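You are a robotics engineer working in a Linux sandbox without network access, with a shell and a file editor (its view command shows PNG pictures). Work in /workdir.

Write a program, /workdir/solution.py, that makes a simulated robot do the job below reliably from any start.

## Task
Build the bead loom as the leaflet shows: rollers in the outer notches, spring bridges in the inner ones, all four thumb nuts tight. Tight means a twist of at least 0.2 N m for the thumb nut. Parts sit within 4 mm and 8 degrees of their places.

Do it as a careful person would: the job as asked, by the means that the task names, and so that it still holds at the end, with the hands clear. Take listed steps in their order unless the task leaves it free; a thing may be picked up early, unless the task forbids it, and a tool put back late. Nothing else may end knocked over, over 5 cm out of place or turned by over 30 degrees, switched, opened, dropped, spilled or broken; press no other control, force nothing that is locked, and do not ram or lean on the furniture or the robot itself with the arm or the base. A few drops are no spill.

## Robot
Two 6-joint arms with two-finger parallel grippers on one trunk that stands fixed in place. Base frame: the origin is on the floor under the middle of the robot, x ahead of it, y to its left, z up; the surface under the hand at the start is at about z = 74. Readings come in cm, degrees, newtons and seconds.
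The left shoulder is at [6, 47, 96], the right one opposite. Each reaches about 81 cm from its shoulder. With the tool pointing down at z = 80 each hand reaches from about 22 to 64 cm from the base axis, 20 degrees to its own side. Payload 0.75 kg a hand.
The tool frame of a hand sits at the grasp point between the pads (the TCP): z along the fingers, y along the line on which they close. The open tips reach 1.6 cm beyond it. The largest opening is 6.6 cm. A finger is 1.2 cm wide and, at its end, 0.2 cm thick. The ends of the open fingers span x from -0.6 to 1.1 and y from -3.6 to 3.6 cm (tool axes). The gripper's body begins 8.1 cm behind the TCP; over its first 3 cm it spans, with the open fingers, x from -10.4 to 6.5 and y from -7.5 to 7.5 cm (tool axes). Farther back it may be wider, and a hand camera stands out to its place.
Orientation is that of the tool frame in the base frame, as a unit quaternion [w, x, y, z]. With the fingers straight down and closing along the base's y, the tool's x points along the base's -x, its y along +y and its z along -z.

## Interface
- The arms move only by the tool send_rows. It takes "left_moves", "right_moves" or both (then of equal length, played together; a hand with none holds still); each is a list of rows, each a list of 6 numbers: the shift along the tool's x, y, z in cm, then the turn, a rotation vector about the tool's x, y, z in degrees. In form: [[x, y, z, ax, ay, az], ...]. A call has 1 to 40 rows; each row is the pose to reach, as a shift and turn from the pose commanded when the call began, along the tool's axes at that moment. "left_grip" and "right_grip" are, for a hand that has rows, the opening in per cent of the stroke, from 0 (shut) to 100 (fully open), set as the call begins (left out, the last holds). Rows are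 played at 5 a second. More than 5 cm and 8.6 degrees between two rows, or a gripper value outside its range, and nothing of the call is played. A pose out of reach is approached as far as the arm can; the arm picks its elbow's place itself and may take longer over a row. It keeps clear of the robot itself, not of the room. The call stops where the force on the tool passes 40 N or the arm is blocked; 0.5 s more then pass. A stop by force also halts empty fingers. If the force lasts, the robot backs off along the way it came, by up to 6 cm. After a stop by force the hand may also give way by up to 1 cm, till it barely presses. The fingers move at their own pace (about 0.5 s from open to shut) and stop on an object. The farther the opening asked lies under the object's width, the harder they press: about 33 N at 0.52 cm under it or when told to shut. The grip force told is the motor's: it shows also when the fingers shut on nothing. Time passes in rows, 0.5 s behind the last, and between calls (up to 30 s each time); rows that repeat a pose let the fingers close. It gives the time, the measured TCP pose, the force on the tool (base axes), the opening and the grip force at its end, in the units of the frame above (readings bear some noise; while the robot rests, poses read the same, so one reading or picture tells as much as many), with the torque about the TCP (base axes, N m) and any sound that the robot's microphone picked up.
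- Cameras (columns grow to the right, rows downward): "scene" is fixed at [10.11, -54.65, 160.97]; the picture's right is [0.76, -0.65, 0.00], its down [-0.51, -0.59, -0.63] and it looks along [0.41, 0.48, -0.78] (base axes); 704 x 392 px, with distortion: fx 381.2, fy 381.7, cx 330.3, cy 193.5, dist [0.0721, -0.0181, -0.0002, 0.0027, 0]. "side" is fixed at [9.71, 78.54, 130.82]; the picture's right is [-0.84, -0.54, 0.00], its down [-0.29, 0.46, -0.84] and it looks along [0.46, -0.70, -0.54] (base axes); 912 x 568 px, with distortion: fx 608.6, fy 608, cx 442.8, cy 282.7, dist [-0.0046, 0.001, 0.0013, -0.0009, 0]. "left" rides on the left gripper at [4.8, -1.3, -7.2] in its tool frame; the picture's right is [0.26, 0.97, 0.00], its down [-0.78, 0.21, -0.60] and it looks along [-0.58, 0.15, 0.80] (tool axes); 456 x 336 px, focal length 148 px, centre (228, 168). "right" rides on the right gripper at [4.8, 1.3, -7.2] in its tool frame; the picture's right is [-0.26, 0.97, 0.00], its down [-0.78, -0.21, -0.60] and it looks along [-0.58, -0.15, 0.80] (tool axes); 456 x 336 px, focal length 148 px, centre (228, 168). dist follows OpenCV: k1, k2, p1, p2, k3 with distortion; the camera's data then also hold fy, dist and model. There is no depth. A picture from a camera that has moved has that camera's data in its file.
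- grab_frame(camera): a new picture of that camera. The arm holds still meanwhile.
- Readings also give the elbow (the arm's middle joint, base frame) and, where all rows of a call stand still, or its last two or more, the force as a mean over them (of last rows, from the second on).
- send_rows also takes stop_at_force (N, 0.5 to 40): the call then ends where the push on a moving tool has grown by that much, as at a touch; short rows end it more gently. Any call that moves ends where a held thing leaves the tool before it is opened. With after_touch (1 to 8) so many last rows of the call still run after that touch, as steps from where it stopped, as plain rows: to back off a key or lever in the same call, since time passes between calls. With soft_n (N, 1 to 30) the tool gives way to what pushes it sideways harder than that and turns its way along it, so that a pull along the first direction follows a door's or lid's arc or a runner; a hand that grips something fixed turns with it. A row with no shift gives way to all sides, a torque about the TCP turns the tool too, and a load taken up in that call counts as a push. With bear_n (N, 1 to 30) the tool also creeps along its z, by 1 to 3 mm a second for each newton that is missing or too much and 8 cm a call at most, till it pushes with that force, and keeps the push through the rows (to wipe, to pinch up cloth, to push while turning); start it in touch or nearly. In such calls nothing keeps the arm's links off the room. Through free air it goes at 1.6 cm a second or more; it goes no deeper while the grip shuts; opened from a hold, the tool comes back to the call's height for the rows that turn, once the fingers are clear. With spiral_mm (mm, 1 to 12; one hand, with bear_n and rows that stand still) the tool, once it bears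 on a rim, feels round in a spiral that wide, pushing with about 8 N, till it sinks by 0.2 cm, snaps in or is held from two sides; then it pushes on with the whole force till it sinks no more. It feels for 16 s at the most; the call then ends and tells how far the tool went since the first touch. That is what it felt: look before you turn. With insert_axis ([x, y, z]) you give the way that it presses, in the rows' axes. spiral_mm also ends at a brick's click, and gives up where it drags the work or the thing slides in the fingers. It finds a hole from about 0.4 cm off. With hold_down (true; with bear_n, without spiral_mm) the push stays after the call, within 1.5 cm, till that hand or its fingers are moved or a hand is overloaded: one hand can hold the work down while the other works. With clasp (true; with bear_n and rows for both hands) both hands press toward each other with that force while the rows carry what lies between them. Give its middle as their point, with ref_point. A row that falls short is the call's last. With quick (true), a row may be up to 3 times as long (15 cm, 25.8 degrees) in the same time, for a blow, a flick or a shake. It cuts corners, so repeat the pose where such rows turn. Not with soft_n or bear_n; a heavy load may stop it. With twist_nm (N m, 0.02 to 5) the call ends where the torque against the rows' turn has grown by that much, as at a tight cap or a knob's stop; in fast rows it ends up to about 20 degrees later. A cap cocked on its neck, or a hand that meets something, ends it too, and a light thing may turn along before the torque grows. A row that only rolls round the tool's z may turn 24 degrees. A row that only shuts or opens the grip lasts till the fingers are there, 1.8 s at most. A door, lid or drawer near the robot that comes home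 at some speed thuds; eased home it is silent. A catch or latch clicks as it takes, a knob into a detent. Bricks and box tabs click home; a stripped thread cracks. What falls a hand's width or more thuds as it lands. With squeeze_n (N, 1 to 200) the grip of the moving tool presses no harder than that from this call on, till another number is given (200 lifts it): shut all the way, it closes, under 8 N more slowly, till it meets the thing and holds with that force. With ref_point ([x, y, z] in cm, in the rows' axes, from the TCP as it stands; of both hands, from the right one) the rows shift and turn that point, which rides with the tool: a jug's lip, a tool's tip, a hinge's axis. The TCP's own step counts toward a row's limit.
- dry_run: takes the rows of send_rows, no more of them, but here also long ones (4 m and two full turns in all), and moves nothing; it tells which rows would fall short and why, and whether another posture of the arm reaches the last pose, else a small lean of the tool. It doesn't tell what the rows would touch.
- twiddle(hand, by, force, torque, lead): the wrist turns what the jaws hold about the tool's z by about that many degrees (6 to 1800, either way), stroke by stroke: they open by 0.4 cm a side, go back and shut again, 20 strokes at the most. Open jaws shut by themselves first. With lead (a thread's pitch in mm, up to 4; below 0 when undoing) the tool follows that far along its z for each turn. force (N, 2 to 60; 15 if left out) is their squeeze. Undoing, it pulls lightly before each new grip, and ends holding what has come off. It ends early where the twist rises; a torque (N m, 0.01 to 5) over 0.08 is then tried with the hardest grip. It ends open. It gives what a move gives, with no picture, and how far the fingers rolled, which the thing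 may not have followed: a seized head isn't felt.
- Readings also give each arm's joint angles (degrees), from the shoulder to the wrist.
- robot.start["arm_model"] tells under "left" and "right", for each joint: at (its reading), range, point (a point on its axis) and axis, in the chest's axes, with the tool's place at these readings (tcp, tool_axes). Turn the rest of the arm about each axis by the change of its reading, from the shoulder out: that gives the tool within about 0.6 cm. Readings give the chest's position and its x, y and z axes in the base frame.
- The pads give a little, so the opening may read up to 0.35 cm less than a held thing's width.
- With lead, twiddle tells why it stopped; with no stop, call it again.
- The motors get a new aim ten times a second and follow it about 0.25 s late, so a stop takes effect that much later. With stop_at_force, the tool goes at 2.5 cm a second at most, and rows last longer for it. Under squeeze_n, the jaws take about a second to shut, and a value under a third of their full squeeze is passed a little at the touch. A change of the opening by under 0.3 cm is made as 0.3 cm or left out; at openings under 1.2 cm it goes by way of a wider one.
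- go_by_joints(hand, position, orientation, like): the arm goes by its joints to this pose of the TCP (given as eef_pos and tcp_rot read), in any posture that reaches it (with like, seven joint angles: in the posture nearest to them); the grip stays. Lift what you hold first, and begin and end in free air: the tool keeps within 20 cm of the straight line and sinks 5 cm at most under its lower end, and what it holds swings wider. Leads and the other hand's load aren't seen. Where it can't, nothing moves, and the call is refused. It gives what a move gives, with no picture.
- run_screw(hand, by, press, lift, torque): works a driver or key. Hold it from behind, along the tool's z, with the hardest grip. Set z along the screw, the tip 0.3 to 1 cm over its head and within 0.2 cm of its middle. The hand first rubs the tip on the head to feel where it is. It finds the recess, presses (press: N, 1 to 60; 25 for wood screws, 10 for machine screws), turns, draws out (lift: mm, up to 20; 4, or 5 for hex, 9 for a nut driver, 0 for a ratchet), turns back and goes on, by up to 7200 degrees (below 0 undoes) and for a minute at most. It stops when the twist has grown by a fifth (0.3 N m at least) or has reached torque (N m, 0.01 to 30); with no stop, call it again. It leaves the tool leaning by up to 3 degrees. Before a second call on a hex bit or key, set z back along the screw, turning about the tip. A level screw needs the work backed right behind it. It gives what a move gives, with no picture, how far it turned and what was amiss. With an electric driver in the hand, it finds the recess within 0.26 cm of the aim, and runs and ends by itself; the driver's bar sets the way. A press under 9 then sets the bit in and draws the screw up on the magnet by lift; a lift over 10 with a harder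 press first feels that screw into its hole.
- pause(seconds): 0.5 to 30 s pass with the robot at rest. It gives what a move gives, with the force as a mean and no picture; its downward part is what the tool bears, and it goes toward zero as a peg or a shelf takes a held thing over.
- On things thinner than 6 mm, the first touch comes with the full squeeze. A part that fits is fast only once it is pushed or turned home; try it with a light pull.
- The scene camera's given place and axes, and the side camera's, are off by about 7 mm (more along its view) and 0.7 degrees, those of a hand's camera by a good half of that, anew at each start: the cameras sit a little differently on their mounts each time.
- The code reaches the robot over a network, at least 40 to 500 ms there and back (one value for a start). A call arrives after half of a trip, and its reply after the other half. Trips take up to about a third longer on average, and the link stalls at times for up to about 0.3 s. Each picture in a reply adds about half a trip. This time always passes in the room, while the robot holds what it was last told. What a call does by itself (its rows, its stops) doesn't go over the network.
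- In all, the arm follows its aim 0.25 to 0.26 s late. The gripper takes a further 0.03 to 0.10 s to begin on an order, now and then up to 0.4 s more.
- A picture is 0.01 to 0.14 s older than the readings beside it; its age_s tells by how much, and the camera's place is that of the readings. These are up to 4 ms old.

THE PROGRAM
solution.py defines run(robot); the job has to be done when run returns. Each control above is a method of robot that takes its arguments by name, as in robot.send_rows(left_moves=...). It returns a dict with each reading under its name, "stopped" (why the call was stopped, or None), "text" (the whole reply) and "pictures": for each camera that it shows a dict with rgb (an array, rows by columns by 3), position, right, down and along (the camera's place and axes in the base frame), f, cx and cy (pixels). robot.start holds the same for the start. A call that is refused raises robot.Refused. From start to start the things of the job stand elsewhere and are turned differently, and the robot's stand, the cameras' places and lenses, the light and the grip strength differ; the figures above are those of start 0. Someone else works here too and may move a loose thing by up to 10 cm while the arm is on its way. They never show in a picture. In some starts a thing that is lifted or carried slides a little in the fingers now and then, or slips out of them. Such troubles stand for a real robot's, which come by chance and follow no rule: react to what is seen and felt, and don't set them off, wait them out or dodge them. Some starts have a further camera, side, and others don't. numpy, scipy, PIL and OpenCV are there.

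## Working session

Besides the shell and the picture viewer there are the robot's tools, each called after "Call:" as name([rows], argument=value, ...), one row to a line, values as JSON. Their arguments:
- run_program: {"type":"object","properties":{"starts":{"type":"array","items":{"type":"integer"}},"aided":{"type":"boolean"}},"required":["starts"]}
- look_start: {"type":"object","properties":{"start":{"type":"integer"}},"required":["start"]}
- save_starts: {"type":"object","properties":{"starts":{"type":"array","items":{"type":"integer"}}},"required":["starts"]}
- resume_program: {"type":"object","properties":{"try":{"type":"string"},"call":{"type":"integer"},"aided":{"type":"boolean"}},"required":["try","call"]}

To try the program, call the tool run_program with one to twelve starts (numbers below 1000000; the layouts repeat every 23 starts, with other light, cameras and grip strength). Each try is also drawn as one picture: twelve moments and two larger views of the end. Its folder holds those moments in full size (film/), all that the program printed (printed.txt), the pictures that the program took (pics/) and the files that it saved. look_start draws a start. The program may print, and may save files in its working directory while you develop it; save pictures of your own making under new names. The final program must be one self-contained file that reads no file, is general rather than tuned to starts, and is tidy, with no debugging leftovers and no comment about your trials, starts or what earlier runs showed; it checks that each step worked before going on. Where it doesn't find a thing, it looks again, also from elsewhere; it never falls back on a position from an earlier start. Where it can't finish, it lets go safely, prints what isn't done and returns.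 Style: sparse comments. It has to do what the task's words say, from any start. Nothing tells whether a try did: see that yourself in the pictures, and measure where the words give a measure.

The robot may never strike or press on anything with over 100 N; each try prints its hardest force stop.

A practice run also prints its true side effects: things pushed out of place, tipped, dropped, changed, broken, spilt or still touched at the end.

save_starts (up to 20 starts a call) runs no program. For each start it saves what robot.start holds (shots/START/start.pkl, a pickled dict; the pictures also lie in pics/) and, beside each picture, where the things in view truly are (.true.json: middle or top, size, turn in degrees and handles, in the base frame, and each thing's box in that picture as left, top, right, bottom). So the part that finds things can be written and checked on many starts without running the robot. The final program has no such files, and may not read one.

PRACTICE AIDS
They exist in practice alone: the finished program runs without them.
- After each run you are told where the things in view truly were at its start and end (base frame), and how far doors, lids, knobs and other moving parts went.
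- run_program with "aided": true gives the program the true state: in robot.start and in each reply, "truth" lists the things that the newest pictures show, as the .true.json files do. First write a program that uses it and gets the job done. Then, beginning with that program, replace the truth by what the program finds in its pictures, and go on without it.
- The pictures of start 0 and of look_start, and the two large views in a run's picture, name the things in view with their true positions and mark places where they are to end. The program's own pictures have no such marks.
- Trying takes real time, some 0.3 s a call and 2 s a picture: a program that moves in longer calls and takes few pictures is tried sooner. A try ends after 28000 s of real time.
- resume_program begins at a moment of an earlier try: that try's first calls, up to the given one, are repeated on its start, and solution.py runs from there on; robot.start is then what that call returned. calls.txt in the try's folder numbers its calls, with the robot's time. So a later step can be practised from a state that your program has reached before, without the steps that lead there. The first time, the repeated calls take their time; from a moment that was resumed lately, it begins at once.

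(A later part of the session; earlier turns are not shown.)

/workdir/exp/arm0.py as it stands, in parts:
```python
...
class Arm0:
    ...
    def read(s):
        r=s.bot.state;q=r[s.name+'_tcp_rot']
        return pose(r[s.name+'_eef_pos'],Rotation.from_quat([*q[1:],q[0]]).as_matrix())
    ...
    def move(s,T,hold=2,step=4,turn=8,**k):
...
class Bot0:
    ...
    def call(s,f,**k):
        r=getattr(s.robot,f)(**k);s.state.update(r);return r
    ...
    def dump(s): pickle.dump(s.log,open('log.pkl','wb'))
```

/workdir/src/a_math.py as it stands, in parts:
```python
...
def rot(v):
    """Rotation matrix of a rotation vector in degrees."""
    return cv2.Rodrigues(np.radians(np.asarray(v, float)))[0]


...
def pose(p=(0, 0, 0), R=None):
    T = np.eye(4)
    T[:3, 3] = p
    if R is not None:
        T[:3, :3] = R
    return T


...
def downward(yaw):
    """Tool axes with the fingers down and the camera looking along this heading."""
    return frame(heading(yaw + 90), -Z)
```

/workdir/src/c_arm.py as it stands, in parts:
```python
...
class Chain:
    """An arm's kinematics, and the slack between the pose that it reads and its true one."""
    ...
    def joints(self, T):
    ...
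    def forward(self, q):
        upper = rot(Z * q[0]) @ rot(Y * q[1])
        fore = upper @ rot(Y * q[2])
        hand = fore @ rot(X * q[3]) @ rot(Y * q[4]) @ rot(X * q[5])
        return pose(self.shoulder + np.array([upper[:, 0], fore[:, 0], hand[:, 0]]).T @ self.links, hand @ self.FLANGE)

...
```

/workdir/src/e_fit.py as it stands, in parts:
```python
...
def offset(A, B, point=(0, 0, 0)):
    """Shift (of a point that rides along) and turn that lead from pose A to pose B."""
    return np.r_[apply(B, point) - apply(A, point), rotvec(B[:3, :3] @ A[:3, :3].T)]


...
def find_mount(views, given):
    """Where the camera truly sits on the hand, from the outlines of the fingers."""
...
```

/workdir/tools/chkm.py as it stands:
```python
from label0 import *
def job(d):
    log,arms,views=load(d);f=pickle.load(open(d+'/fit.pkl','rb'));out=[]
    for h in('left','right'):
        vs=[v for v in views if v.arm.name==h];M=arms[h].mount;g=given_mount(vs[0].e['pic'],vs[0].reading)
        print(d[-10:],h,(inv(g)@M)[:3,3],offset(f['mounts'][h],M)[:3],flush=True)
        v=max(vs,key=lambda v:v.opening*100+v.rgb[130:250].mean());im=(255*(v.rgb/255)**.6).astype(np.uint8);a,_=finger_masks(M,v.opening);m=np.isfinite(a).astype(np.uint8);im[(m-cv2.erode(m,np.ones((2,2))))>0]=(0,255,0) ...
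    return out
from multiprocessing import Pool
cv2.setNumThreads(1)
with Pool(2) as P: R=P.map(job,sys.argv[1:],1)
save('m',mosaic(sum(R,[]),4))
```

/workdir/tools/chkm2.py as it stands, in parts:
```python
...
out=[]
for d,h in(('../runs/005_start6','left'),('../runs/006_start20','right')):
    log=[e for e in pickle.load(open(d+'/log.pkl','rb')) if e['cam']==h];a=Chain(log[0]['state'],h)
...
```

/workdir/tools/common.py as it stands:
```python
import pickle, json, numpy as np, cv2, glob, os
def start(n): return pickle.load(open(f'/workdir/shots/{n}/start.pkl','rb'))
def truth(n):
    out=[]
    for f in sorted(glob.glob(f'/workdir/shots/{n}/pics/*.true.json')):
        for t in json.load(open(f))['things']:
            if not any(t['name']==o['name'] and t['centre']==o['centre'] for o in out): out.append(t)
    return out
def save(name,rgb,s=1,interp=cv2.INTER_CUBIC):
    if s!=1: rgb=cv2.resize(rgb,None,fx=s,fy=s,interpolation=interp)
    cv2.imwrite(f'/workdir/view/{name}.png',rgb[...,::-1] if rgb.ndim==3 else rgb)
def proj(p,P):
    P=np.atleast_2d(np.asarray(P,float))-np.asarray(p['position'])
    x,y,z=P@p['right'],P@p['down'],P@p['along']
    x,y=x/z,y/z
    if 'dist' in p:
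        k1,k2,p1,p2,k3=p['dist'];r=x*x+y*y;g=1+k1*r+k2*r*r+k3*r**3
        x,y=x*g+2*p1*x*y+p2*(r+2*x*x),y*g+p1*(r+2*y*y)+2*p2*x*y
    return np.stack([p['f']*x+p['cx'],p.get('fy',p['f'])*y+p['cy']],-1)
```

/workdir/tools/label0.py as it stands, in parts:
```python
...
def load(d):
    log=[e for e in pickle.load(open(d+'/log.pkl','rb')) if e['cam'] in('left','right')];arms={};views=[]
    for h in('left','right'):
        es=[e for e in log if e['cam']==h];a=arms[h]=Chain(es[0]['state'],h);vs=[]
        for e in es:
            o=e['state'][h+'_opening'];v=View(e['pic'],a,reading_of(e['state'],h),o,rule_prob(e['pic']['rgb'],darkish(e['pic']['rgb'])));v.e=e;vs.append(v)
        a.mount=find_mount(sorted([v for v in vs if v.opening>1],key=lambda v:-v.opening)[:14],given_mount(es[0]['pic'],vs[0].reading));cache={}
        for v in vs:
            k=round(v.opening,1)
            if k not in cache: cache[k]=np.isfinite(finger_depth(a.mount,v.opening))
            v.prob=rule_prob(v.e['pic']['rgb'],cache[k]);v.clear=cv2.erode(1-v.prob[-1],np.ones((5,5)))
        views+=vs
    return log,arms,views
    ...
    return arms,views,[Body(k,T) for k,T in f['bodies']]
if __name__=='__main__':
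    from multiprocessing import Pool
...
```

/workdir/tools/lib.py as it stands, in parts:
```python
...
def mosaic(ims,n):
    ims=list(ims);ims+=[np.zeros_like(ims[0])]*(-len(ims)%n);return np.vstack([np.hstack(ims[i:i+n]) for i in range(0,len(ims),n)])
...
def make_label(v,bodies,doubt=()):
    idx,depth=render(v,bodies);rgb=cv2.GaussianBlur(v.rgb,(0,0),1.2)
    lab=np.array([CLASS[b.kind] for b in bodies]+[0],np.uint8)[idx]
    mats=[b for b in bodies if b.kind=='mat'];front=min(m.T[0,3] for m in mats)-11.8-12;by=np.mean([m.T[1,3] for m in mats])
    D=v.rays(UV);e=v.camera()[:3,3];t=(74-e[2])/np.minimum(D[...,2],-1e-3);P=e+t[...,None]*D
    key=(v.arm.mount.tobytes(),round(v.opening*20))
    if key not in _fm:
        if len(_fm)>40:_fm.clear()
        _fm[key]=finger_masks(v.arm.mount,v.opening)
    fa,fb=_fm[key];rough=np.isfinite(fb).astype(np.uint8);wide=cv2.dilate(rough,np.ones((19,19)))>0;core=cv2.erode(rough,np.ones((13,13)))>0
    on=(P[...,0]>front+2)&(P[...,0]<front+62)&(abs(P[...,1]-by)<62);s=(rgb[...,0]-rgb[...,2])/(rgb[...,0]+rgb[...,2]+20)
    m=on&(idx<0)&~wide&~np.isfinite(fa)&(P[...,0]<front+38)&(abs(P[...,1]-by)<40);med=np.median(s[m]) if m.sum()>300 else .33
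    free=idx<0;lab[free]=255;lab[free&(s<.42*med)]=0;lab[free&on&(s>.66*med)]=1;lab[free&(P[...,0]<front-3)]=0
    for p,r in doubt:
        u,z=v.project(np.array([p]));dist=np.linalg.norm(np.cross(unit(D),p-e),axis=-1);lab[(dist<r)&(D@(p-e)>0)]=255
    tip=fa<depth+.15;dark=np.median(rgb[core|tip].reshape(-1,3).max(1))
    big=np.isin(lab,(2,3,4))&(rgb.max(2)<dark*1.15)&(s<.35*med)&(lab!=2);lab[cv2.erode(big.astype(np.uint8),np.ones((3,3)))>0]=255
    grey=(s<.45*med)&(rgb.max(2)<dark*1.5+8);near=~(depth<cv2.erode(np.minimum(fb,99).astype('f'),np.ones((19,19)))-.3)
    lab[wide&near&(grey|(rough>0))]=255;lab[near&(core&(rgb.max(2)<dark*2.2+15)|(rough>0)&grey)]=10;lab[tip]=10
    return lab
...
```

View /workdir/view/m.png

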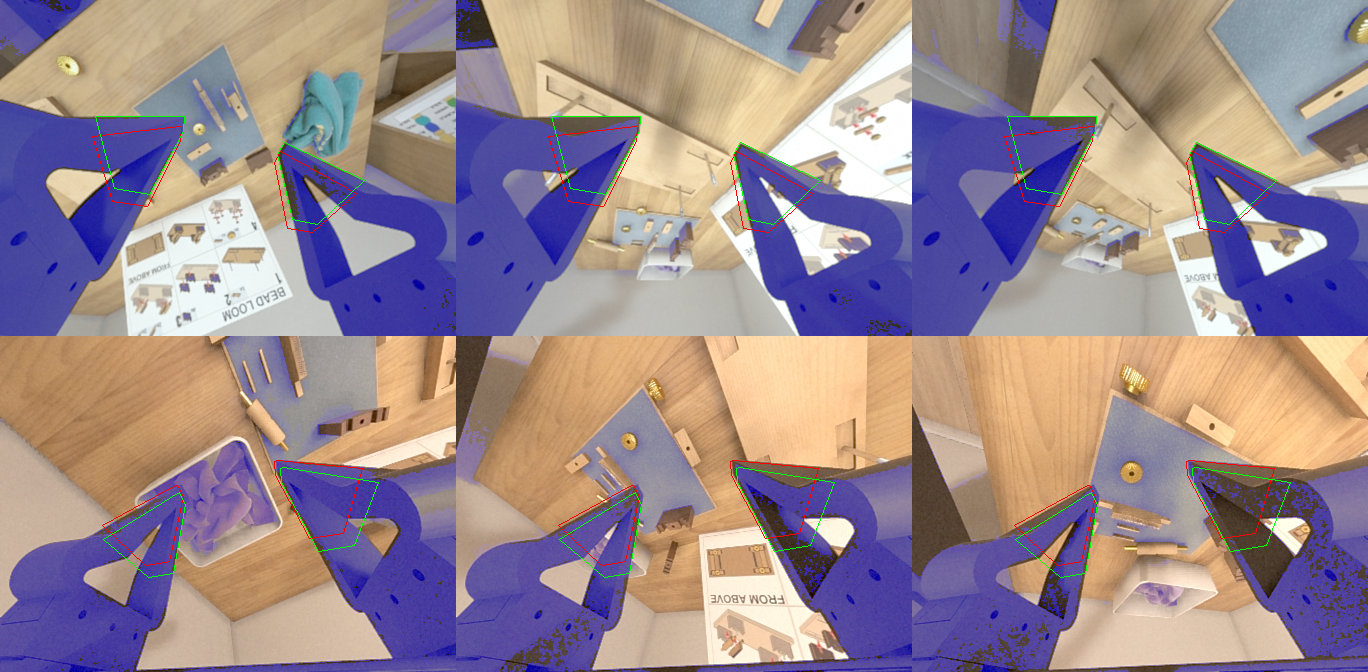

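```bash
cd /workdir/tools && python3 - <<'EOF'
s=open('label0.py').read()
s=s.replace("        a.mount=find_mount(","""        op=[v for v in vs if v.opening>6.4];med=np.median([v.rgb.mean(2) for v in op],0);ref=np.median(med[:110]);dk=np.clip((.8*ref-med)/(.3*ref),0,1).astype('f')
        for v in op: v.prob[-1]=dk
        a.mount=find_mount(""")
open('label0.py','w').write(s)
s=open('chkm.py').read()
s=s.replace("np.ones((2,2))","np.ones((3,3))").replace("out.append(im[90:290,40:420])","out.append(im[100:220,90:390])").replace("mosaic(sum(R,[]),4)","mosaic(sum(R,[]),6)")
open('chkm.py','w').write(s)
EOF
python3 chkm.py ../runs/006_start* ../runs/005_start*
```

```text
06_start11 left [-0.22  0.15 -0.92] [ 0.68 -0.03 -1.95]
006_start0 left [ 0.69  0.13 -0.31] [-0.66  0.48  1.16]
06_start11 right [ 0.07 -0.22  0.28] [-1.17 -1.06  1.24]
006_start0 right [-0.19 -0.22 -0.55] [-0.19  0.08 -1.09]
06_start13 left [ 0.29 -0.33  0.37] [-0.  0.  0.]
06_start13 right [-0.51 -0.07  0.81] [-0. -0.  0.]
06_start12 left [ 0.16 -0.36  0.41] [-0. -0.  0.]
06_start12 right [-0.06 -0.32  0.75] [-0.  0.  0.]
06_start18 left [0.11 0.01 0.4 ] [-0.23  0.22  0.62]
06_start18 right [-0.15 -0.12 -0.89] [ 0.42 -0.15 -1.48]
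06_start20 left [ 0.19 -0.11  0.35] [-1.1  -0.37 -0.08]
06_start20 right [-0.19  0.15 -0.4 ] [-1.31  0.48  0.38]
06_start22 left [0.18 0.1  0.24] [ 0. -0.  0.]
06_start22 right [-0.28 -0.08  0.31] [-0.11  0.02 -0.78]
006_start3 left [-0.12 -0.01  0.96] [-0. -0.  0.]
006_start3 right [-0.38  0.13 -0.74] [ 0. -0. -0.]
006_start7 left [ 0.34  0.08 -0.62] [ 0.  0. -0.]
006_start7 right [-0.02 -0.38  0.25] [0. 0. 0.]
006_start8 left [ 0.27 -0.17 -0.  ] [0. 0. 0.]
006_start8 right [ 0.32 -0.27 -1.04] [0. 0. 0.]
005_start2 left [-0.11  0.1   0.46] [-0. -0.  0.]
005_start2 right [ 0.22 -0.77  0.48] [-0.  0.  0.]
005_start4 left [-0.05  0.56 -0.13] [-0.12 -0.03 -0.78]
005_start4 right [ 0.11  0.12 -0.76] [ 0. -0. -0.]
005_start6 left [-0.24  0.58  0.16] [-0.  0. -0.]
005_start6 right [0.02 0.02 0.58] [-0. -0.  0.]
```

View /workdir/view/m.png

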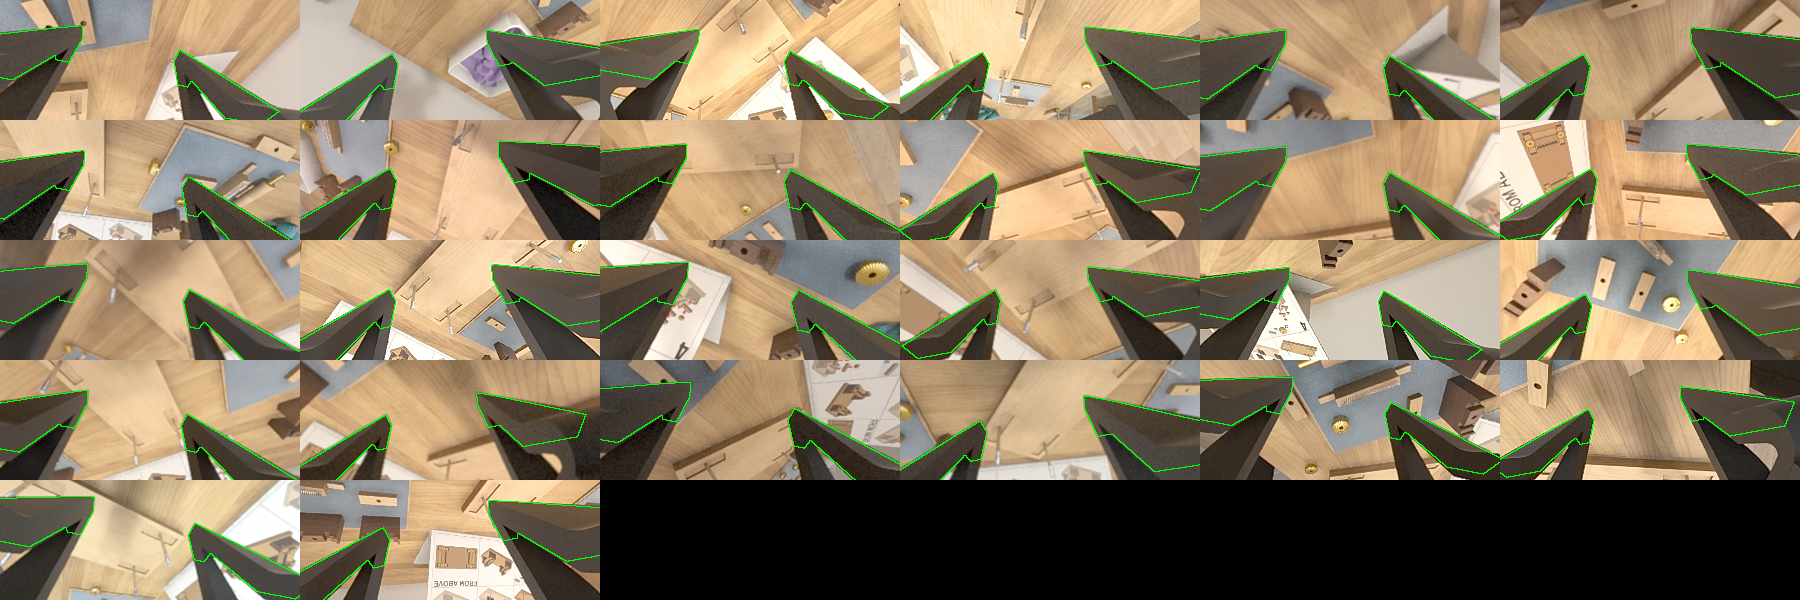

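```bash
cd /workdir/tools && (python3 label0.py ../runs/006_start{0,11,18,20,22} ../runs/005_start4 > /tmp/l0.txt 2>&1; python3 label1.py ../runs/006_start{0,11,18,20,22} ../runs/005_start4 >> /tmp/l0.txt 2>&1; echo done >> /tmp/l0.txt) > /dev/null 2>&1 &
cd /workdir && cat > src/d_net.py <<'EOF'


# ---------------------------------------------------------------- telling what each pixel shows

CLASSES = ['other', 'table', 'mat', 'leaflet', 'base', 'cheek', 'roller', 'bridge', 'bar', 'nut', 'finger']
CLASS = {name: i for i, name in enumerate(CLASSES)}
# kernel size, channels in, channels out
LAYERS = [(3, 12, 24), (3, 24, 24), (1, 96, 32), (3, 32, 32), (1, 128, 40), (3, 40, 40), (1, 160, 40),
          (3, 40, 40), (3, 40, 40), (3, 40, 40), (1, 40, 40), (3, 40, 40), (1, 40, 32), (3, 32, 32),
          (1, 32, 24), (3, 24, 24), (1, 24, 4 * len(CLASSES))]


class Segmenter:
    """A small U-net that gives each class's probability at each pixel of a hand camera's picture."""

    def __init__(self, packed):
        data, self.layers = zlib.decompress(base64.b85decode(''.join(packed.split()))), []
        for k, m, n in LAYERS:
            scale, bias = np.frombuffer(data, np.float16, 2 * n).astype(np.float32).reshape(2, n)
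            self.layers.append((np.frombuffer(data, np.int8, k * k * m * n, 4 * n).reshape(k, k, m, n) * scale, bias))
            data = data[4 * n + k * k * m * n:]

    def __call__(self, rgb):
        layers = iter(self.layers)

        def convolve(x, stride=1):
            kernel, bias = next(layers)
            k, (h, w, _) = len(kernel), x.shape
            x = np.pad(x, [(k // 2 * stride,) * 2] * 2 + [(0, 0)])
            return sum(x[i * stride:, j * stride:][:h, :w] @ kernel[i, j] for i in range(k) for j in range(k)) + bias

        def layer(x, stride=1):
            return np.maximum(convolve(x, stride), 0)

        def fold(x):
            h, w, c = x.shape
            return x.reshape(h // 2, 2, w // 2, 2, c).swapaxes(1, 2).reshape(h // 2, w // 2, 4 * c)

        rows, columns, _ = rgb.shape
        x = np.log(np.pad(rgb, [(0, -rows % 16), (0, -columns % 16), (0, 0)], 'edge') + np.float32(12))
        grey = x.mean(2, keepdims=True)
        x, skips = 1.5 * (grey - 4.6) + 4 * (x - grey), []
        for _ in range(3):
            x = layer(fold(x))
            x = x + layer(x)
            skips.append(x)
        x = layer(fold(x))
        for stride in (1, 2, 4):
            x = x + layer(x, stride)
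        for skip in skips[::-1]:
            x = skip + cv2.resize(convolve(x), skip.shape[1::-1], interpolation=cv2.INTER_LINEAR)
            x = x + layer(x)
        h, w, _ = x.shape
        x = convolve(x).reshape(h, w, 2, 2, -1).transpose(4, 0, 2, 1, 3).reshape(-1, 2 * h, 2 * w)[:, :rows, :columns]
        x = np.exp(x - x.max(0))
        return x / x.sum(0)
EOF
sed -i "/^CLASSES = /d;/^CLASS = /d" src/e_fit.py
cat > tools/train.py <<'EOF'
# python3 train.py steps lr out [init]
from lib import *
from scipy.linalg.blas import sgemm
from concurrent.futures import ThreadPoolExecutor
cv2.setNumThreads(1);f32=np.float32;NC=len(CLASSES)
def init(rng):
    P=[]
    for i,(k,m,n) in enumerate(LAYERS):
        g=.4 if (k==3 and m==n) else .5 if i>=10 else 1
        P+=[(rng.normal(0,g*np.sqrt(2/(k*k*m)),(k,k,m,n))).astype(f32),np.zeros(n,f32)]
    return P
def fold(x): N,h,w,c=x.shape;return x.reshape(N,h//2,2,w//2,2,c).swapaxes(2,3).reshape(N,h//2,w//2,4*c)
def unfold(x): N,h,w,c=x.shape;return x.reshape(N,h,w,2,2,c//4).swapaxes(2,3).reshape(N,2*h,2*w,c//4)
def padded(x,d):
    N,h,w,c=x.shape;p=np.zeros((N,h+2*d,w+2*d,c),f32);p[:,d:-d,d:-d]=x;return p
def corr(p,K,d):
    N,H,W,c=p.shape;n=K.shape[-1];F=p.reshape(-1,c);o=d*W+d;M=len(F)-2*o;out=np.empty((len(F),n),f32);B=2048;tmp=np.empty((B,n),f32)
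    offs=[i*d*W+j*d for i in range(3) for j in range(3)];K=K.reshape(9,c,n)
    for s in range(0,M,B):
        e=min(M,s+B);acc=out[o+s:o+e];np.matmul(F[s:e],K[0],out=acc);t=tmp[:e-s]
        for k in range(1,9): np.matmul(F[s+offs[k]:e+offs[k]],K[k],out=t);acc+=t
    return out.reshape(N,H,W,n)[:,d:-d,d:-d]
class Net:
    def __init__(s,P): s.P=P
    def conv(s,x,relu,d=1):
        i=s.i;s.i+=2;K,b=s.P[i],s.P[i+1]
        if len(K)==1: p=x;y=(x.reshape(-1,x.shape[-1])@K[0,0]).reshape(*x.shape[:3],-1);y+=b
        else: p=padded(x,d);y=corr(p,K,d)+b
        if relu: np.maximum(y,0,out=y)
        def back(g,need=True):
            if relu: g=g*(y>0)
            G=g.reshape(-1,g.shape[-1]);s.G[i+1]=np.ones(len(G),f32)@G
            if len(K)==1: s.G[i]=(p.reshape(len(G),-1).T@G)[None,None];return (G@K[0,0].T).reshape(p.shape)
            q=padded(g,d);W=p.shape[2];F=p.reshape(-1,p.shape[-1]);Q=q.reshape(len(F),-1);o=d*W+d;M=len(F)-2*o;acc=np.zeros(K.shape,f32)
            for a in range(0,M,1024):
                e=min(M,a+1024)
                for u in range(3):
                    for v in range(3): k=u*d*W+v*d;acc[u,v]+=F[a+k:e+k].T@Q[o+a:o+e]
            s.G[i]=acc
            if need: return corr(q,np.ascontiguousarray(K[::-1,::-1].swapaxes(2,3)),d)
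        return y,back
    def run(s,x,lab=None,wt=None):
        s.i=0;s.G=[None]*len(s.P);sk=[];T=[]
        for l in range(3):
            a,b1=s.conv(fold(x),1);r,b2=s.conv(a,1);x=a+r;sk.append(x);T.append((b1,b2))
        x,bd=s.conv(fold(x),1);mid=[]
        for d in(1,2,4): r,b=s.conv(x,1,d);x=x+r;mid.append(b)
        U=[]
        for k in sk[::-1]:
            y,b1=s.conv(x,0);x=k+np.array([cv2.resize(m,k.shape[2:0:-1]) for m in y]);r,b2=s.conv(x,1);x=x+r;U.append((b1,b2))
        y,bo=s.conv(x,0);N,h,w,_=y.shape;z=np.ascontiguousarray(y.reshape(-1,NC).T);z-=z.max(0);np.exp(z,out=z);z/=z.sum(0)
        if lab is None: return unfold(z.T.reshape(N,h,w,-1))
        L=fold(lab[...,None]).ravel();Wt=fold(wt[...,None]).ravel()*(L<NC);L=np.minimum(L,NC-1);ix=np.arange(len(L));p=z[L,ix];Wt=(Wt/len(L)).astype(f32)
        loss=-(Wt*np.log(p+1e-9)).sum();z[L,ix]-=1;z*=Wt;g=bo(np.ascontiguousarray(z.T).reshape(y.shape));gs=[]
        for b1,b2 in U[::-1]:
            g=g+b2(g);gs.append(g);k=np.array([.25,.75,.75,.25],f32)
            g=b1(np.array([cv2.sepFilter2D(m,-1,k,k,anchor=(1,1),borderType=cv2.BORDER_REPLICATE)[::2,::2] for m in g]))
        for b in mid[::-1]: g=g+b(g)
        g=unfold(bd(g))
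        for l in(2,1,0):
            g=g+gs[l];g=g+T[l][1](g);g=T[l][0](g,l>0) if l==0 else unfold(T[l][0](g))
        return loss,s.G
def prep(rgb):
    x=np.log(rgb+f32(12));g=x.mean(-1,keepdims=True);return (1.5*(g-4.6)+4*(x-g)).astype(f32)
def pack(P,levels=40):
    out=b''
    for K,b in zip(P[::2],P[1::2]):
        sc=np.maximum(np.abs(K).max((0,1,2))/127,K.std((0,1,2))/(levels/5)).astype(np.float16);sc=np.maximum(sc,np.float16(1e-4));out+=sc.tobytes()+b.astype(np.float16).tobytes()+np.clip(np.round(K/sc.astype(f32)),-127,127).astype(np.int8).tobytes()
    c=zlib.compressobj(9,strategy=zlib.Z_HUFFMAN_ONLY);return base64.b85encode(c.compress(out)+c.flush()).decode()
CW,CH=224,160
def sample_one(rng,D):
    R,L=D[rng.choice(len(D),p=PW)];i=rng.integers(len(R));rgb,lab=np.array(R[i]),np.array(L[i])
    if rng.random()<PASTE:
        for _ in range(rng.integers(1,6)):
            j=int(np.clip(i+rng.integers(-8,9),0,len(R)-1));c=rng.integers(5,10);n,cc,st,cen=cv2.connectedComponentsWithStats((L[j]==c).astype(np.uint8))
            if n<2: continue
            k=1+st[1:,4].argmax();tg=np.argwhere(lab[::4,::4]==4)*4 if rng.random()<.6 else []
            y,x=tg[rng.integers(len(tg))] if len(tg) else (rng.uniform(20,220),rng.uniform(100,356))
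            M=cv2.getRotationMatrix2D(tuple(cen[k]),rng.uniform(0,360),rng.uniform(.8,1.6));M[:,2]+=np.array([x,y])-cen[k]
            m=cv2.warpAffine((cc==k).astype(f32),M,(456,336))*((lab!=10)&(lab!=255));rgb=(rgb*(1-m[...,None])+m[...,None]*cv2.warpAffine(np.array(R[j]),M,(456,336))).astype(np.uint8);lab[m>.5]=c
    r=rng.random();pts=np.argwhere(lab[::3,::3]==rng.integers(5,10))*3 if r<.6 else []
    c=pts[rng.integers(len(pts))][::-1]+rng.uniform(-1,1,2)*[80,55] if len(pts) else np.array([rng.uniform(90,366),rng.uniform(60,270) if r>.85 else rng.uniform(60,160)])
    c=np.clip(c,[90,60],[366,276]);plain=rng.random()<.4
    if plain: M=np.array([[1.,0,0],[0,1,0]]);c=np.clip(c,[CW/2,CH/2],[456-CW/2,336-CH/2]).round()
    else: M=cv2.getRotationMatrix2D(tuple(map(float,c)),rng.normal(0,12) if rng.random()<.7 else rng.uniform(0,360),np.exp(rng.uniform(-.25,.35)))
    M[:,2]+=np.array([CW/2,CH/2])-c
    im=cv2.warpAffine(rgb,M,(CW,CH),flags=cv2.INTER_CUBIC,borderMode=cv2.BORDER_REPLICATE).astype(f32);lb=cv2.warpAffine(lab,M,(CW,CH),flags=cv2.INTER_NEAREST,borderValue=255)
    if rng.random()<.5: im,lb=im[:,::-1],lb[:,::-1]
    if rng.random()<.4: im=cv2.GaussianBlur(im,(0,0),rng.uniform(.4,1.1))
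    g=im.mean(2,keepdims=True);im=np.maximum(g+(im-g)*f32(np.exp(rng.normal(0,.13))),0)
    t=rng.normal(0,.05);im=255*(im/255)**f32(np.exp(rng.normal(0,.1)))*(np.exp(rng.normal(0,.2)+rng.normal(0,.025,3)+[t,0,-t])).astype(f32)
    if rng.random()<.3: im=im*np.exp(cv2.resize(rng.normal(0,.15,(4,5)).astype(f32),(CW,CH),interpolation=cv2.INTER_CUBIC))[...,None]
    if rng.random()<.5: im=im+rng.standard_normal(im.shape,f32)*f32(rng.uniform(0,5))
    lb=np.ascontiguousarray(lb);part=((lb>=5)&(lb<=9)).astype(np.uint8);k=np.ones((5,5));edge=(cv2.dilate(lb,k)!=cv2.erode(lb,k))&(cv2.dilate(lb,k)<255)
    return prep(np.clip(im,0,255)),lb,(1+3*cv2.dilate(part,np.ones((9,9)))+2*edge).astype(f32)
def load_data(files):
    D=[]
    for f in files:
        c=f[:-4]
        if not os.path.exists(c+'_r.npy') or os.path.getmtime(c+'_r.npy')<os.path.getmtime(f): d=np.load(f);np.save(c+'_r.npy',d['rgb']);np.save(c+'_l.npy',d['lab'])
        D.append((np.load(c+'_r.npy',mmap_mode='r'),np.load(c+'_l.npy',mmap_mode='r')))
    return D
def iou(P,D,n=20):
    C=np.zeros((NC,NC))
    for R,L in D:
        for i in range(0,len(R),max(1,len(R)//n)):
            p=Net(P).run(prep(np.pad(R[i],[(0,0),(0,8),(0,0)],'edge'))[None])[0,:,:456].argmax(-1);m=L[i]<NC;C+=np.bincount(L[i][m].astype(int)*NC+p[m],minlength=NC*NC).reshape(NC,NC)
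    return np.diag(C)/(C.sum(0)+C.sum(1)-np.diag(C)+1)
if __name__=='__main__':
    steps,lr,out=int(sys.argv[1]),float(sys.argv[2]),sys.argv[3];rng=np.random.default_rng();P=pickle.load(open(sys.argv[4],'rb')) if len(sys.argv)>4 else init(rng)
    fs=sorted(glob.glob('/workdir/data/*.npz'));val=[f for f in fs if any(v in f for v in os.environ.get('VAL','006_start20').split(','))];D=load_data([f for f in fs if f not in val]);V=load_data(val)
    PW=np.array([len(r) for r,_ in D],float)**.5;PW/=PW.sum();PASTE=float(os.environ.get('PASTE',.3));NT=int(os.environ.get('NT',2))
    m=[np.zeros_like(p) for p in P];v=[np.zeros_like(p) for p in P];rngs=rng.spawn(NT);pool=ThreadPoolExecutor(NT);t0=time.time();run=0
    def work(r):
        S=[sample_one(r,D) for _ in range(6//NT)];return Net(P).run(*[np.array(a) for a in zip(*S)])
    for t in range(1,steps+1):
        res=list(pool.map(work,rngs));G=[sum(g)/NT for g in zip(*[r[1] for r in res])];run+=sum(r[0] for r in res)/NT
        nrm=np.sqrt(sum((g*g).sum() for g in G));avg=nrm if t==1 else .98*avg+.02*min(nrm,3*avg);k=f32(min(1,1.5*avg/nrm));a=lr*min(1,t/150)*min(1,(1-t/steps)/.6+.01)
        for p,g,mm,vv in zip(P,G,m,v):
            g=g*k;mm+=.1*(g-mm);vv+=.01*(g*g-vv);p-=f32(a)*(mm/f32(1-.9**t)/(np.sqrt(vv/f32(1-.99**t))+1e-8)+(.03*p if p.ndim>1 else 0))
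        if t%1000==0 or t==steps or t==20:
            print(t,'%.0fs loss %.3f'%(time.time()-t0,run/(t%1000 or 1000)),iou(P,V) if V else '',flush=True);run=0;pickle.dump(P,open(out,'wb'))
    open(out+'.txt','w').write(pack(P))
EOF
sleep 300; cat /tmp/l0.txt
```

```text
../runs/006_start0 4th nut [ 40.57 -28.51  74.97] 0.67 q 0.79 tilt 31 [array([ 53.6 , -30.34]), array([54.9 , 28.15])] [np.float64(-0.1), np.float64(4.4)]
   leaflet [18.09 -5.27 74.32] yaw -1.2 lean 29.8 q 0.76
   view resid [0.06 0.08 0.1  0.21 0.17 0.11]
../runs/006_start18 4th nut [ 44.48 -19.49  75.46] 0.46 q 0.66 tilt 2 [array([ 52.78, -22.58]), array([53.76, 34.5 ])] [np.float64(-1.4), np.float64(4.1)]
   leaflet [21.77 -3.17 74.37] yaw -13.6 lean 29.3 q 0.80
   view resid [0.07 0.04 0.1  0.15 0.18 0.09]
../runs/006_start22 4th nut [ 49.9  -49.11  75.44] 0.61 q 0.69 tilt 2 [array([ 48.68, -40.81]), array([48.62, 17.81])] [np.float64(0.2), np.float64(0.1)]
   leaflet [19.87  3.54 74.31] yaw -7.9 lean 29.8 q 0.67
   view resid [0.05 0.05 0.08 0.16 0.16 0.1 ]
../runs/006_start11 4th nut [ 36.38 -16.77  75.53] 0.37 q 0.75 tilt 2 [array([ 47.19, -19.65]), array([48.55, 37.67])] [np.float64(2.8), np.float64(-0.2)]
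   leaflet [19.11 -3.9  74.41] yaw 7.2 lean 29.8 q 0.78
   view resid [0.11 0.12 0.15 0.25 0.24 0.17]
../runs/006_start20 4th nut [ 36.37 -21.85  75.39] 0.36 q 0.49 tilt 94 [array([ 43.24, -25.86]), array([43.67, 32.72])] [np.float64(0.0), np.float64(0.1)]
   leaflet [21.19 -2.16 74.38] yaw -11.5 lean 29.5 q 0.80
   view resid [0.04 0.07 0.06 0.19 0.14 0.1 ]
../runs/005_start4 4th nut [ 51.55 -26.89  75.26] 0.54 q 0.53 tilt 92 [array([ 48.66, -30.75]), array([48.65, 27.36])] [np.float64(0.1), np.float64(0.1)]
   leaflet [18.22 -7.53 74.42] yaw 4.2 lean 29.5 q 0.80
   view resid [0.06 0.08 0.08 0.13 0.16 0.18]
../runs/006_start0 53 set() 1
../runs/006_start11 53 set() 1
../runs/006_start18 53 set() 1
../runs/006_start20 54 set() 1
../runs/005_start4 54 set() 1
../runs/006_start22 54 set() 1
done
```

```bash
cd /workdir/tools && timeout 100 python3 train.py 60 2e-3 /tmp/t.pkl && python3 - <<'EOF'
from train import *
P=pickle.load(open('/tmp/t.pkl','rb'));rng=np.random.default_rng(0)
x=rng.normal(0,1,(1,32,48,3)).astype('f');lab=rng.integers(0,11,(1,32,48)).astype(np.uint8);wt=np.ones((1,32,48),'f')
l,G=Net(P).run(x,lab,wt)
for i in(0,2,4,12,16,20,22,30,32):
    d=G[i]/np.linalg.norm(G[i]);e=1e-2;Q=list(P);Q[i]=P[i]+e*d;a=Net(Q).run(x,lab,wt)[0];Q[i]=P[i]-e*d;b=Net(Q).run(x,lab,wt)[0];print(i,(a-b)/2/e,np.linalg.norm(G[i]))
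S=Segmenter(open('/tmp/t.pkl.txt').read());R=np.load('/workdir/data/005_start2.npz')['rgb'][3];t=time.time();p=S(R);print(time.time()-t,p.dtype,len(open('/tmp/t.pkl.txt').read()))
q=Net(P).run(prep(np.pad(R,[(0,0),(0,8),(0,0)],'edge'))[None])[0,:,:456];print(abs(q.transpose(2,0,1)-p).max())
EOF
```

```text
20 2s loss 4.996 [0.02 0.19 0.14 0.02 0.04 0.01 0.   0.02 0.01 0.   0.18]
60 7s loss 2.058 [0.02 0.39 0.16 0.03 0.01 0.07 0.   0.01 0.01 0.   0.7 ]
0 0.29976368 0.30029806
2 0.56905746 0.57738674
4 0.5672574 0.5640907
12 0.30919313 0.30938497
16 0.15233755 0.1531388
20 0.4479766 0.44798455
22 0.64071417 0.6414199
30 0.48480034 0.48431104
32 0.44465065 0.44466174
0.05011796951293945 float32 103019
0.13058913
```

```bash
cd /workdir/tools && mkdir -p ../nets && (nohup python3 train.py 22000 2e-3 ../nets/n1.pkl > /tmp/train1.txt 2>&1 &) ; cd /workdir && cat > exp/fric.py <<'EOF'
def run(robot):
    b=Bot0(robot);out=[]
    a=b.arms['left'];ch=Chain(robot.start,'left')
    def send(rows,tag,**k):
        r=b.call('send_rows',left_moves=[list(map(float,x)) for x in rows],**k)
        out.append(dict(tag=tag,rows=np.array(rows,float),T=a.read(),q=r['left_joint angles'],F=r['left_wrist_force'],M=r['left_wrist_torque'],mean=r.get('left_mean force'),t=r['clock'],text=r['text']))
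    for p in([40,12,92],[36,25,92]):
        T=pose(p,downward(-90))
        for i in range(3): a.move(T)
        send([[0]*6]*3,'rest')
        for ax in range(6):
            st=.15 if ax<3 else .5
            for s in[1]*5+[-1]*10+[1]*5:
                r=np.zeros(6);r[ax]=s*st;send([r],'step%d'%ax)
    pickle.dump(out,open('out.pkl','wb'));print(out[-1]['text'])
EOF
cat src/a_math.py src/c_arm.py exp/arm0.py exp/fric.py > solution.py
```

```text
(no output)
```

Call:
run_program(starts=[0,4])

```text
start 0: the program ran to its end; ended at 277 s after 248 calls; force stops 0; side effects: none; picture: runs/007_start0/film.png
truly, at the start (base frame, cm): loom base middle [48.8, -2.4, 78.4], turned -98.0 degrees; warp roller middle [42.8, 45.1, 75.1], turned 106.0 degrees; spring bridge middle [51.5, 30.4, 76.3], turned 89.0 degrees; loom cheek middle [65.4, 29.9, 77.5], turned -178.0 degrees; clamp bar middle [58.2, 23.2, 75.3], turned -85.0 degrees; loom cheek middle [77.5, 36.8, 76.7], turned 108.0 degrees; clamp bar middle [54.7, 22.9, 75.3], turned 104.0 degrees; warp roller middle [41.5, -42.4, 75.6], turned -37.0 degrees; spring bridge middle [47.7, -26.1, 76.3], turned -159.0 degrees; loom cheek middle [64.0, -22.8, 77.5], turned -33.0 degrees; clamp bar middle [53.6, -24.1, 75.3], turned 66.0 degrees; loom cheek middle [63.1, -38.9, 77.5], turned -86.0 degrees; clamp bar middle [56.3, -37.7, 75.3], turned -39.0 degrees; thumb nut middle [42.4, 19.2, 75.3], turned 95.0 degrees; thumb nut middle [61.5, 34.6, 75.5], turned 115.0 degrees; thumb nut middle [40.6, -23.2, 74.8], turned -178.0 degrees
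truly, at the end (base frame, cm): loom base middle [48.8, -2.4, 78.4], turned -98.0 degrees; warp roller middle [42.8, 45.1, 75.1], turned 106.0 degrees; spring bridge middle [51.5, 30.4, 76.3], turned 89.0 degrees; loom cheek middle [65.4, 29.9, 77.5], turned -178.0 degrees; clamp bar middle [58.2, 23.2, 75.3], turned -85.0 degrees; loom cheek middle [77.5, 36.8, 76.7], turned 108.0 degrees; clamp bar middle [54.7, 22.9, 75.3], turned 104.0 degrees; warp roller middle [41.5, -42.4, 75.6], turned -37.0 degrees; spring bridge middle [47.7, -26.1, 76.3], turned -159.0 degrees; loom cheek middle [64.0, -22.8, 77.5], turned -33.0 degrees; clamp bar middle [53.6, -24.1, 75.3], turned 66.0 degrees; loom cheek middle [63.1, -38.9, 77.5], turned -86.0 degrees; clamp bar middle [56.3, -37.7, 75.3], turned -39.0 degrees; thumb nut middle [42.4, 19.2, 75.3], turned 95.0 degrees; thumb nut middle [61.5, 34.6, 75.5], turned 115.0 degrees; thumb nut middle [40.6, -23.2, 74.8], turned -178.0 degrees
clock: 276.6
left_eef_pos: [35.72, 25.3, 92.06]
left_tcp_rot: [0.003, 0.705, 0.71, -0.001]
left_wrist_force: [-1.0, 1.2, -1.1]
left_wrist_torque: [0.01, -0.1, -0.01]
left_opening: 6.6
left_gripper_force: 0.1
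left_joint angles: [36.1, 7.1, 0.0, 108.5, 0.1, 64.0, -53.6]
left_elbow: [13.81, 41.31, 125.0]
right_eef_pos: [36.4, -20.37, 97.95]
right_tcp_rot: [-0.006, -0.002, 1.0, -0.007]
right_wrist_force: [-0.4, 0.0, 0.3]
right_wrist_torque: [-0.01, -0.03, 0.0]
right_opening: 6.6
right_gripper_force: 0.1
right_joint angles: [41.3, 10.8, 0.0, 91.6, -0.1, 78.7, 41.0]
right_elbow: [14.62, -39.42, 124.41]
left joints allow a turn about the tool's z of: [120.0, -230.0]
chest position: [-0.01, 0.0, 95.99]
chest axes: [[1.0, 0.0, 0.0], [0.0, 1.0, 0.0], [0.0, 0.0, 1.0]]

start 4: the program ran to its end; ended at 244 s after 248 calls; force stops 0; side effects: none; picture: runs/007_start4/film.png
truly, at the start (base frame, cm): loom base middle [44.6, -0.2, 78.4], turned -21.0 degrees; warp roller middle [44.5, 35.0, 75.9], turned -90.0 degrees; spring bridge middle [44.5, 30.0, 76.3], turned -90.0 degrees; loom cheek middle [57.0, 22.3, 77.5], turned -90.0 degrees; clamp bar middle [51.3, 22.3, 75.3], turned -90.0 degrees; loom cheek middle [57.3, 29.4, 77.5], turned -17.0 degrees; clamp bar middle [35.3, 30.9, 74.5], turned -90.0 degrees; warp roller middle [44.5, -38.0, 75.9], turned -90.0 degrees; spring bridge middle [35.2, -31.7, 76.1], turned -91.0 degrees; loom cheek middle [69.4, -35.9, 76.7], turned 1.0 degrees; clamp bar middle [35.8, -20.4, 74.9], turned -89.0 degrees; loom cheek middle [57.0, -35.7, 77.5], turned -90.0 degrees; clamp bar middle [45.8, -19.8, 75.2], turned 43.0 degrees; thumb nut middle [30.8, 15.0, 74.7], turned 171.0 degrees; thumb nut middle [40.0, 24.9, 75.5], turned 90.0 degrees; thumb nut middle [39.6, -26.4, 75.5], turned 173.0 degrees
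truly, at the end (base frame, cm): loom base middle [44.6, -0.2, 78.4], turned -21.0 degrees; warp roller middle [44.5, 35.0, 75.9], turned -90.0 degrees; spring bridge middle [44.5, 30.0, 76.3], turned -90.0 degrees; loom cheek middle [57.0, 22.3, 77.5], turned -90.0 degrees; clamp bar middle [51.3, 22.3, 75.3], turned -90.0 degrees; loom cheek middle [57.3, 29.4, 77.5], turned -17.0 degrees; clamp bar middle [35.3, 30.9, 74.5], turned -90.0 degrees; warp roller middle [44.5, -38.0, 75.9], turned -90.0 degrees; spring bridge middle [35.2, -31.7, 76.1], turned -91.0 degrees; loom cheek middle [69.4, -35.9, 76.7], turned 1.0 degrees; clamp bar middle [35.8, -20.4, 74.9], turned -89.0 degrees; loom cheek middle [57.0, -35.7, 77.5], turned -90.0 degrees; clamp bar middle [45.8, -19.8, 75.2], turned 43.0 degrees; thumb nut middle [30.8, 15.0, 74.7], turned 171.0 degrees; thumb nut middle [40.0, 24.9, 75.5], turned 90.0 degrees; thumb nut middle [39.6, -26.4, 75.5], turned 173.0 degrees
clock: 244.3
left_eef_pos: [35.87, 25.12, 92.62]
left_tcp_rot: [0.006, 0.708, 0.706, 0.0]
left_wrist_force: [-0.1, 0.3, -0.2]
left_wrist_torque: [0.05, 0.03, 0.02]
left_opening: 6.6
left_gripper_force: 0.1
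left_joint angles: [36.2, 6.9, 0.0, 107.7, 0.1, 64.7, -54.1]
left_elbow: [13.7, 41.39, 125.09]
right_eef_pos: [41.1, -20.63, 97.76]
right_tcp_rot: [-0.007, -0.002, 1.0, -0.004]
right_wrist_force: [-0.6, -0.6, -1.5]
right_wrist_torque: [0.03, -0.08, -0.02]
right_opening: 6.6
right_gripper_force: 0.0
right_joint angles: [36.9, 17.4, 0.0, 82.4, 0.1, 81.1, 36.6]
right_elbow: [17.7, -38.2, 122.79]
left joints allow a turn about the tool's z of: [120.0, -230.0]
chest position: [0.0, -0.01, 95.98]
chest axes: [[1.0, 0.0, 0.0], [0.0, 1.0, 0.0], [0.0, 0.0, 1.0]]
```

```bash
cd /workdir/tools && cat > fr.py <<'EOF'
from lib import *
S=start(0);ch=Chain(S,'left');ims=[]
for d in('007_start0','007_start4'):
    out=pickle.load(open(f'../runs/{d}/out.pkl','rb'))
    for k in(0,121):
        o=out[k:k+121];C=o[0]['T'].copy();qc=[];qm=[];E=[]
        for e in o:
            r=e['rows'][-1];C=C@pose(r[:3],rot(r[3:]));qc.append(ch.joints(C));qm.append(ch.joints(e['T']));E.append(offset(C,e['T']))
        qc,qm,E=map(np.array,(qc,qm,E));print(d,'range of lag per joint',np.ptp(qc-qm,axis=0),'tcp',np.ptp(E,axis=0))
        im=np.full((6*70,121*4,3),255,np.uint8)
        for j in range(6):
            for q,c in((qc,(200,0,0)),(qm,(0,0,200))):
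                cv2.polylines(im,[np.c_[np.arange(121)*4,j*70+35-(q[:,j]-qc[0,j])*12].astype(int)],False,c)
        ims.append(im)
save('m',mosaic(ims,4))
EOF
python3 fr.py; cat /tmp/train1.txt
```

```text
007_start0 range of lag per joint [0.61 2.2  1.85 0.9  1.45 1.06] tcp [0.47 0.57 1.47 1.81 1.6  0.89]
007_start0 range of lag per joint [0.68 1.73 1.54 0.95 1.4  1.18] tcp [0.58 0.48 1.14 1.27 1.3  0.88]
007_start4 range of lag per joint [0.65 2.1  1.97 0.77 1.51 0.98] tcp [0.57 0.64 1.43 1.38 1.65 0.98]
007_start4 range of lag per joint [0.82 1.76 1.36 1.16 1.06 1.45] tcp [0.51 0.53 1.09 1.49 1.48 1.01]
20 2s loss 4.993 [0.02 0.43 0.17 0.   0.   0.01 0.   0.02 0.   0.   0.21]
1000 95s loss 1.391 [0.51 0.78 0.88 0.58 0.02 0.59 0.05 0.53 0.28 0.53 0.85]
2000 192s loss 0.960 [0.46 0.87 0.9  0.54 0.58 0.58 0.23 0.58 0.35 0.57 0.85]
```

View /workdir/view/m.png

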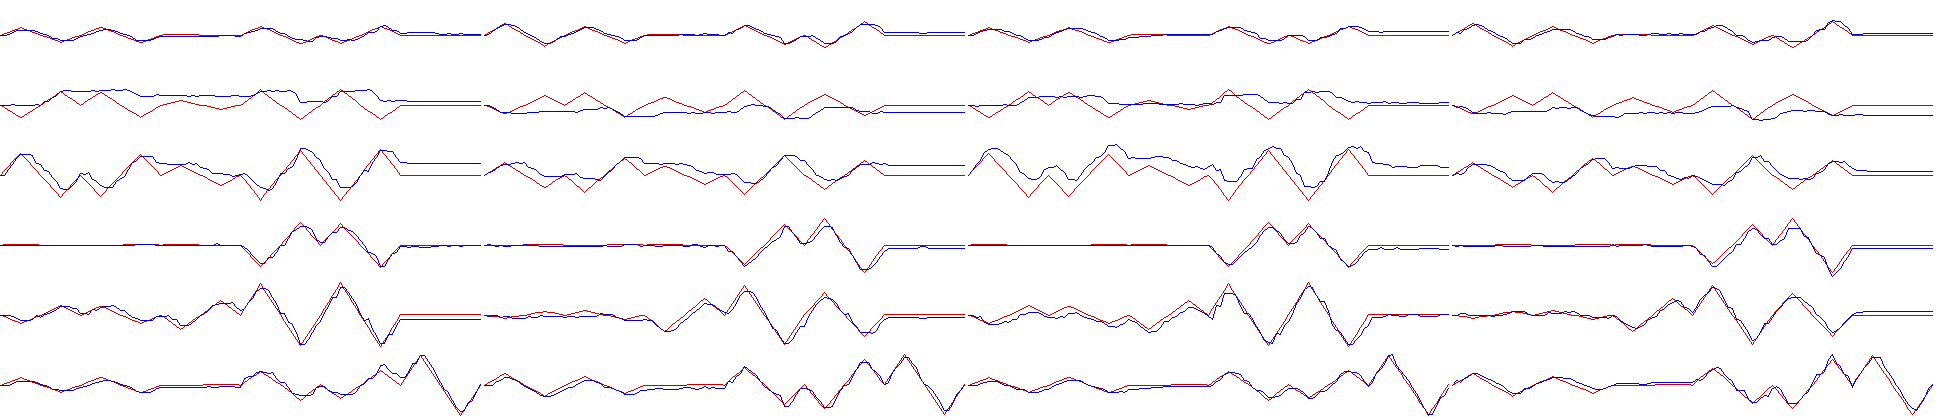

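```bash
cd /workdir/tools && cat > fr2.py <<'EOF'
from lib import *
S=start(0);ch=Chain(S,'left');ims=[]
def jac(q):
    T=ch.forward(q);return np.array([offset(T,ch.forward(q+.01*e))*100 for e in np.eye(6)]).T
for d in('007_start0','007_start4'):
    out=pickle.load(open(f'../runs/{d}/out.pkl','rb'))
    for k in(0,121):
        o=out[k:k+121];C=o[0]['T'].copy();L=[];TQ=[];Q=[]
        for e in o:
            r=e['rows'][-1];C=C@pose(r[:3],rot(r[3:]));q=ch.joints(e['T']);L.append(ch.joints(C)-q);J=jac(q);Q.append(q)
            TQ.append(J[:3].T@e['F']*np.degrees(1)/100+J[3:].T@e['M'])
        L,TQ=np.array(L),np.array(TQ);print(d,'slope Nm/deg',np.array([np.polyfit(L[:,j],TQ[:,j],1)[0] for j in range(6)]),'corr',np.array([np.corrcoef(L[:,j],TQ[:,j])[0,1] for j in range(6)]),'sd',TQ.std(0))
        im=np.full((6*130,200,3),255,np.uint8)
        for j in range(6):
            for l,t in zip(L[:,j]-L[:,j].mean(),TQ[:,j]): cv2.circle(im,(int(100+l*70),int(j*130+65-t*(25 if j<3 else 200))),1,(0,0,200),-1)
            im[j*130+65]=180
        ims.append(im)
        if k==0: print(np.c_[L[41:61,1:3],np.array(Q)[41:61,1:3]-Q[41][1:3]].T)
save('m',mosaic(ims,4))
EOF
python3 fr2.py; python3 -c "
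import pickle;o=pickle.load(open('../runs/007_start0/out.pkl','rb'));print(o[0]['text'][:400]);print([round(e['t'],2) for e in o[:8]])"
```

```text
007_start0 slope Nm/deg [ 0.16  0.31 -2.22 -0.3   1.45 -0.01] corr [ 0.11  0.3  -0.86 -0.47  0.61 -0.14] sd [0.23 0.54 1.28 0.1  0.77 0.02]
[[-0.7  -0.65 -0.54 -0.49 -0.38 -0.45 -0.46 -0.63 -0.61 -0.79 -0.86 -0.95 -1.01 -1.01 -1.11 -1.02 -0.95 -0.96 -0.83 -0.72]
 [-0.76 -0.55 -0.4  -0.19 -0.1  -0.25 -0.53 -0.54 -0.8  -0.66 -0.67 -0.76 -0.66 -0.84 -0.94 -0.72 -0.55 -0.23 -0.16 -0.05]
 [ 0.    0.03  0.01  0.03  0.   -0.   -0.07  0.02 -0.09  0.01  0.01  0.02  0.01 -0.07 -0.04 -0.05 -0.05  0.03 -0.02 -0.05]
 [ 0.   -0.05 -0.04 -0.09 -0.02 -0.03  0.09 -0.06  0.04 -0.26 -0.41 -0.5  -0.77 -0.76 -0.83 -0.88 -0.88 -1.02 -0.92 -0.87]]
007_start0 slope Nm/deg [-0.26  0.19 -2.46 -0.14  1.23  0.01] corr [-0.2   0.24 -0.93 -0.23  0.55  0.07] sd [0.2  0.36 1.1  0.11 0.55 0.03]
007_start4 slope Nm/deg [-0.27  0.21 -1.79 -0.05  0.98 -0.01] corr [-0.19  0.24 -0.71 -0.09  0.38 -0.06] sd [0.25 0.44 1.12 0.1  0.71 0.02]
[[ 0.07  0.11  0.17  0.23  0.25  0.21  0.15  0.09  0.01 -0.03 -0.11 -0.16 -0.32 -0.36 -0.4  -0.31 -0.2  -0.22 -0.23 -0.12]
 [-1.27 -1.07 -0.89 -0.69 -0.58 -0.84 -1.02 -1.19 -1.26 -1.46 -1.4  -1.51 -1.42 -1.58 -1.56 -1.34 -1.23 -0.88 -0.6  -0.73]
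 [ 0.    0.04  0.06  0.08  0.14  0.1   0.09  0.06  0.06  0.03  0.03  0.    0.09  0.05  0.02  0.01 -0.03  0.06  0.15  0.11]
 [ 0.   -0.05 -0.06 -0.1  -0.05  0.04  0.07  0.07 -0.01  0.02 -0.21 -0.26 -0.52 -0.54 -0.73 -0.78 -0.72 -0.89 -1.01 -0.71]]
007_start4 slope Nm/deg [-0.34 -0.03 -2.39  0.02  0.95 -0.02] corr [-0.35 -0.04 -0.88  0.04  0.41 -0.14] sd [0.17 0.32 0.94 0.08 0.52 0.02]
clock: 7.9
left_eef_pos: [40.1, 12.0, 91.87]
left_tcp_rot: [0.0, 0.707, 0.708, 0.001]
left_wrist_force: [-0.5, 1.0, 0.7]
left_mean force: [-0.07, 0.43, 0.81]
left_wrist_torque: [-0.09, -0.06, 0.02]
left_opening: 6.6
left_gripper_force: 0.0
left_joint angles: [45.8, 29.1, 0.0, 75.3, -0.1, 75.6, -44.1]
left_elbow: [19.79, 32.8, 119.31]
right_eef_pos: [36.39, -20.37, 97.94]
right_tcp_rot: [-0.006, -0
[7.9, 8.9, 10.1, 11.1, 12.2, 13.2, 14.3, 15.4]
```

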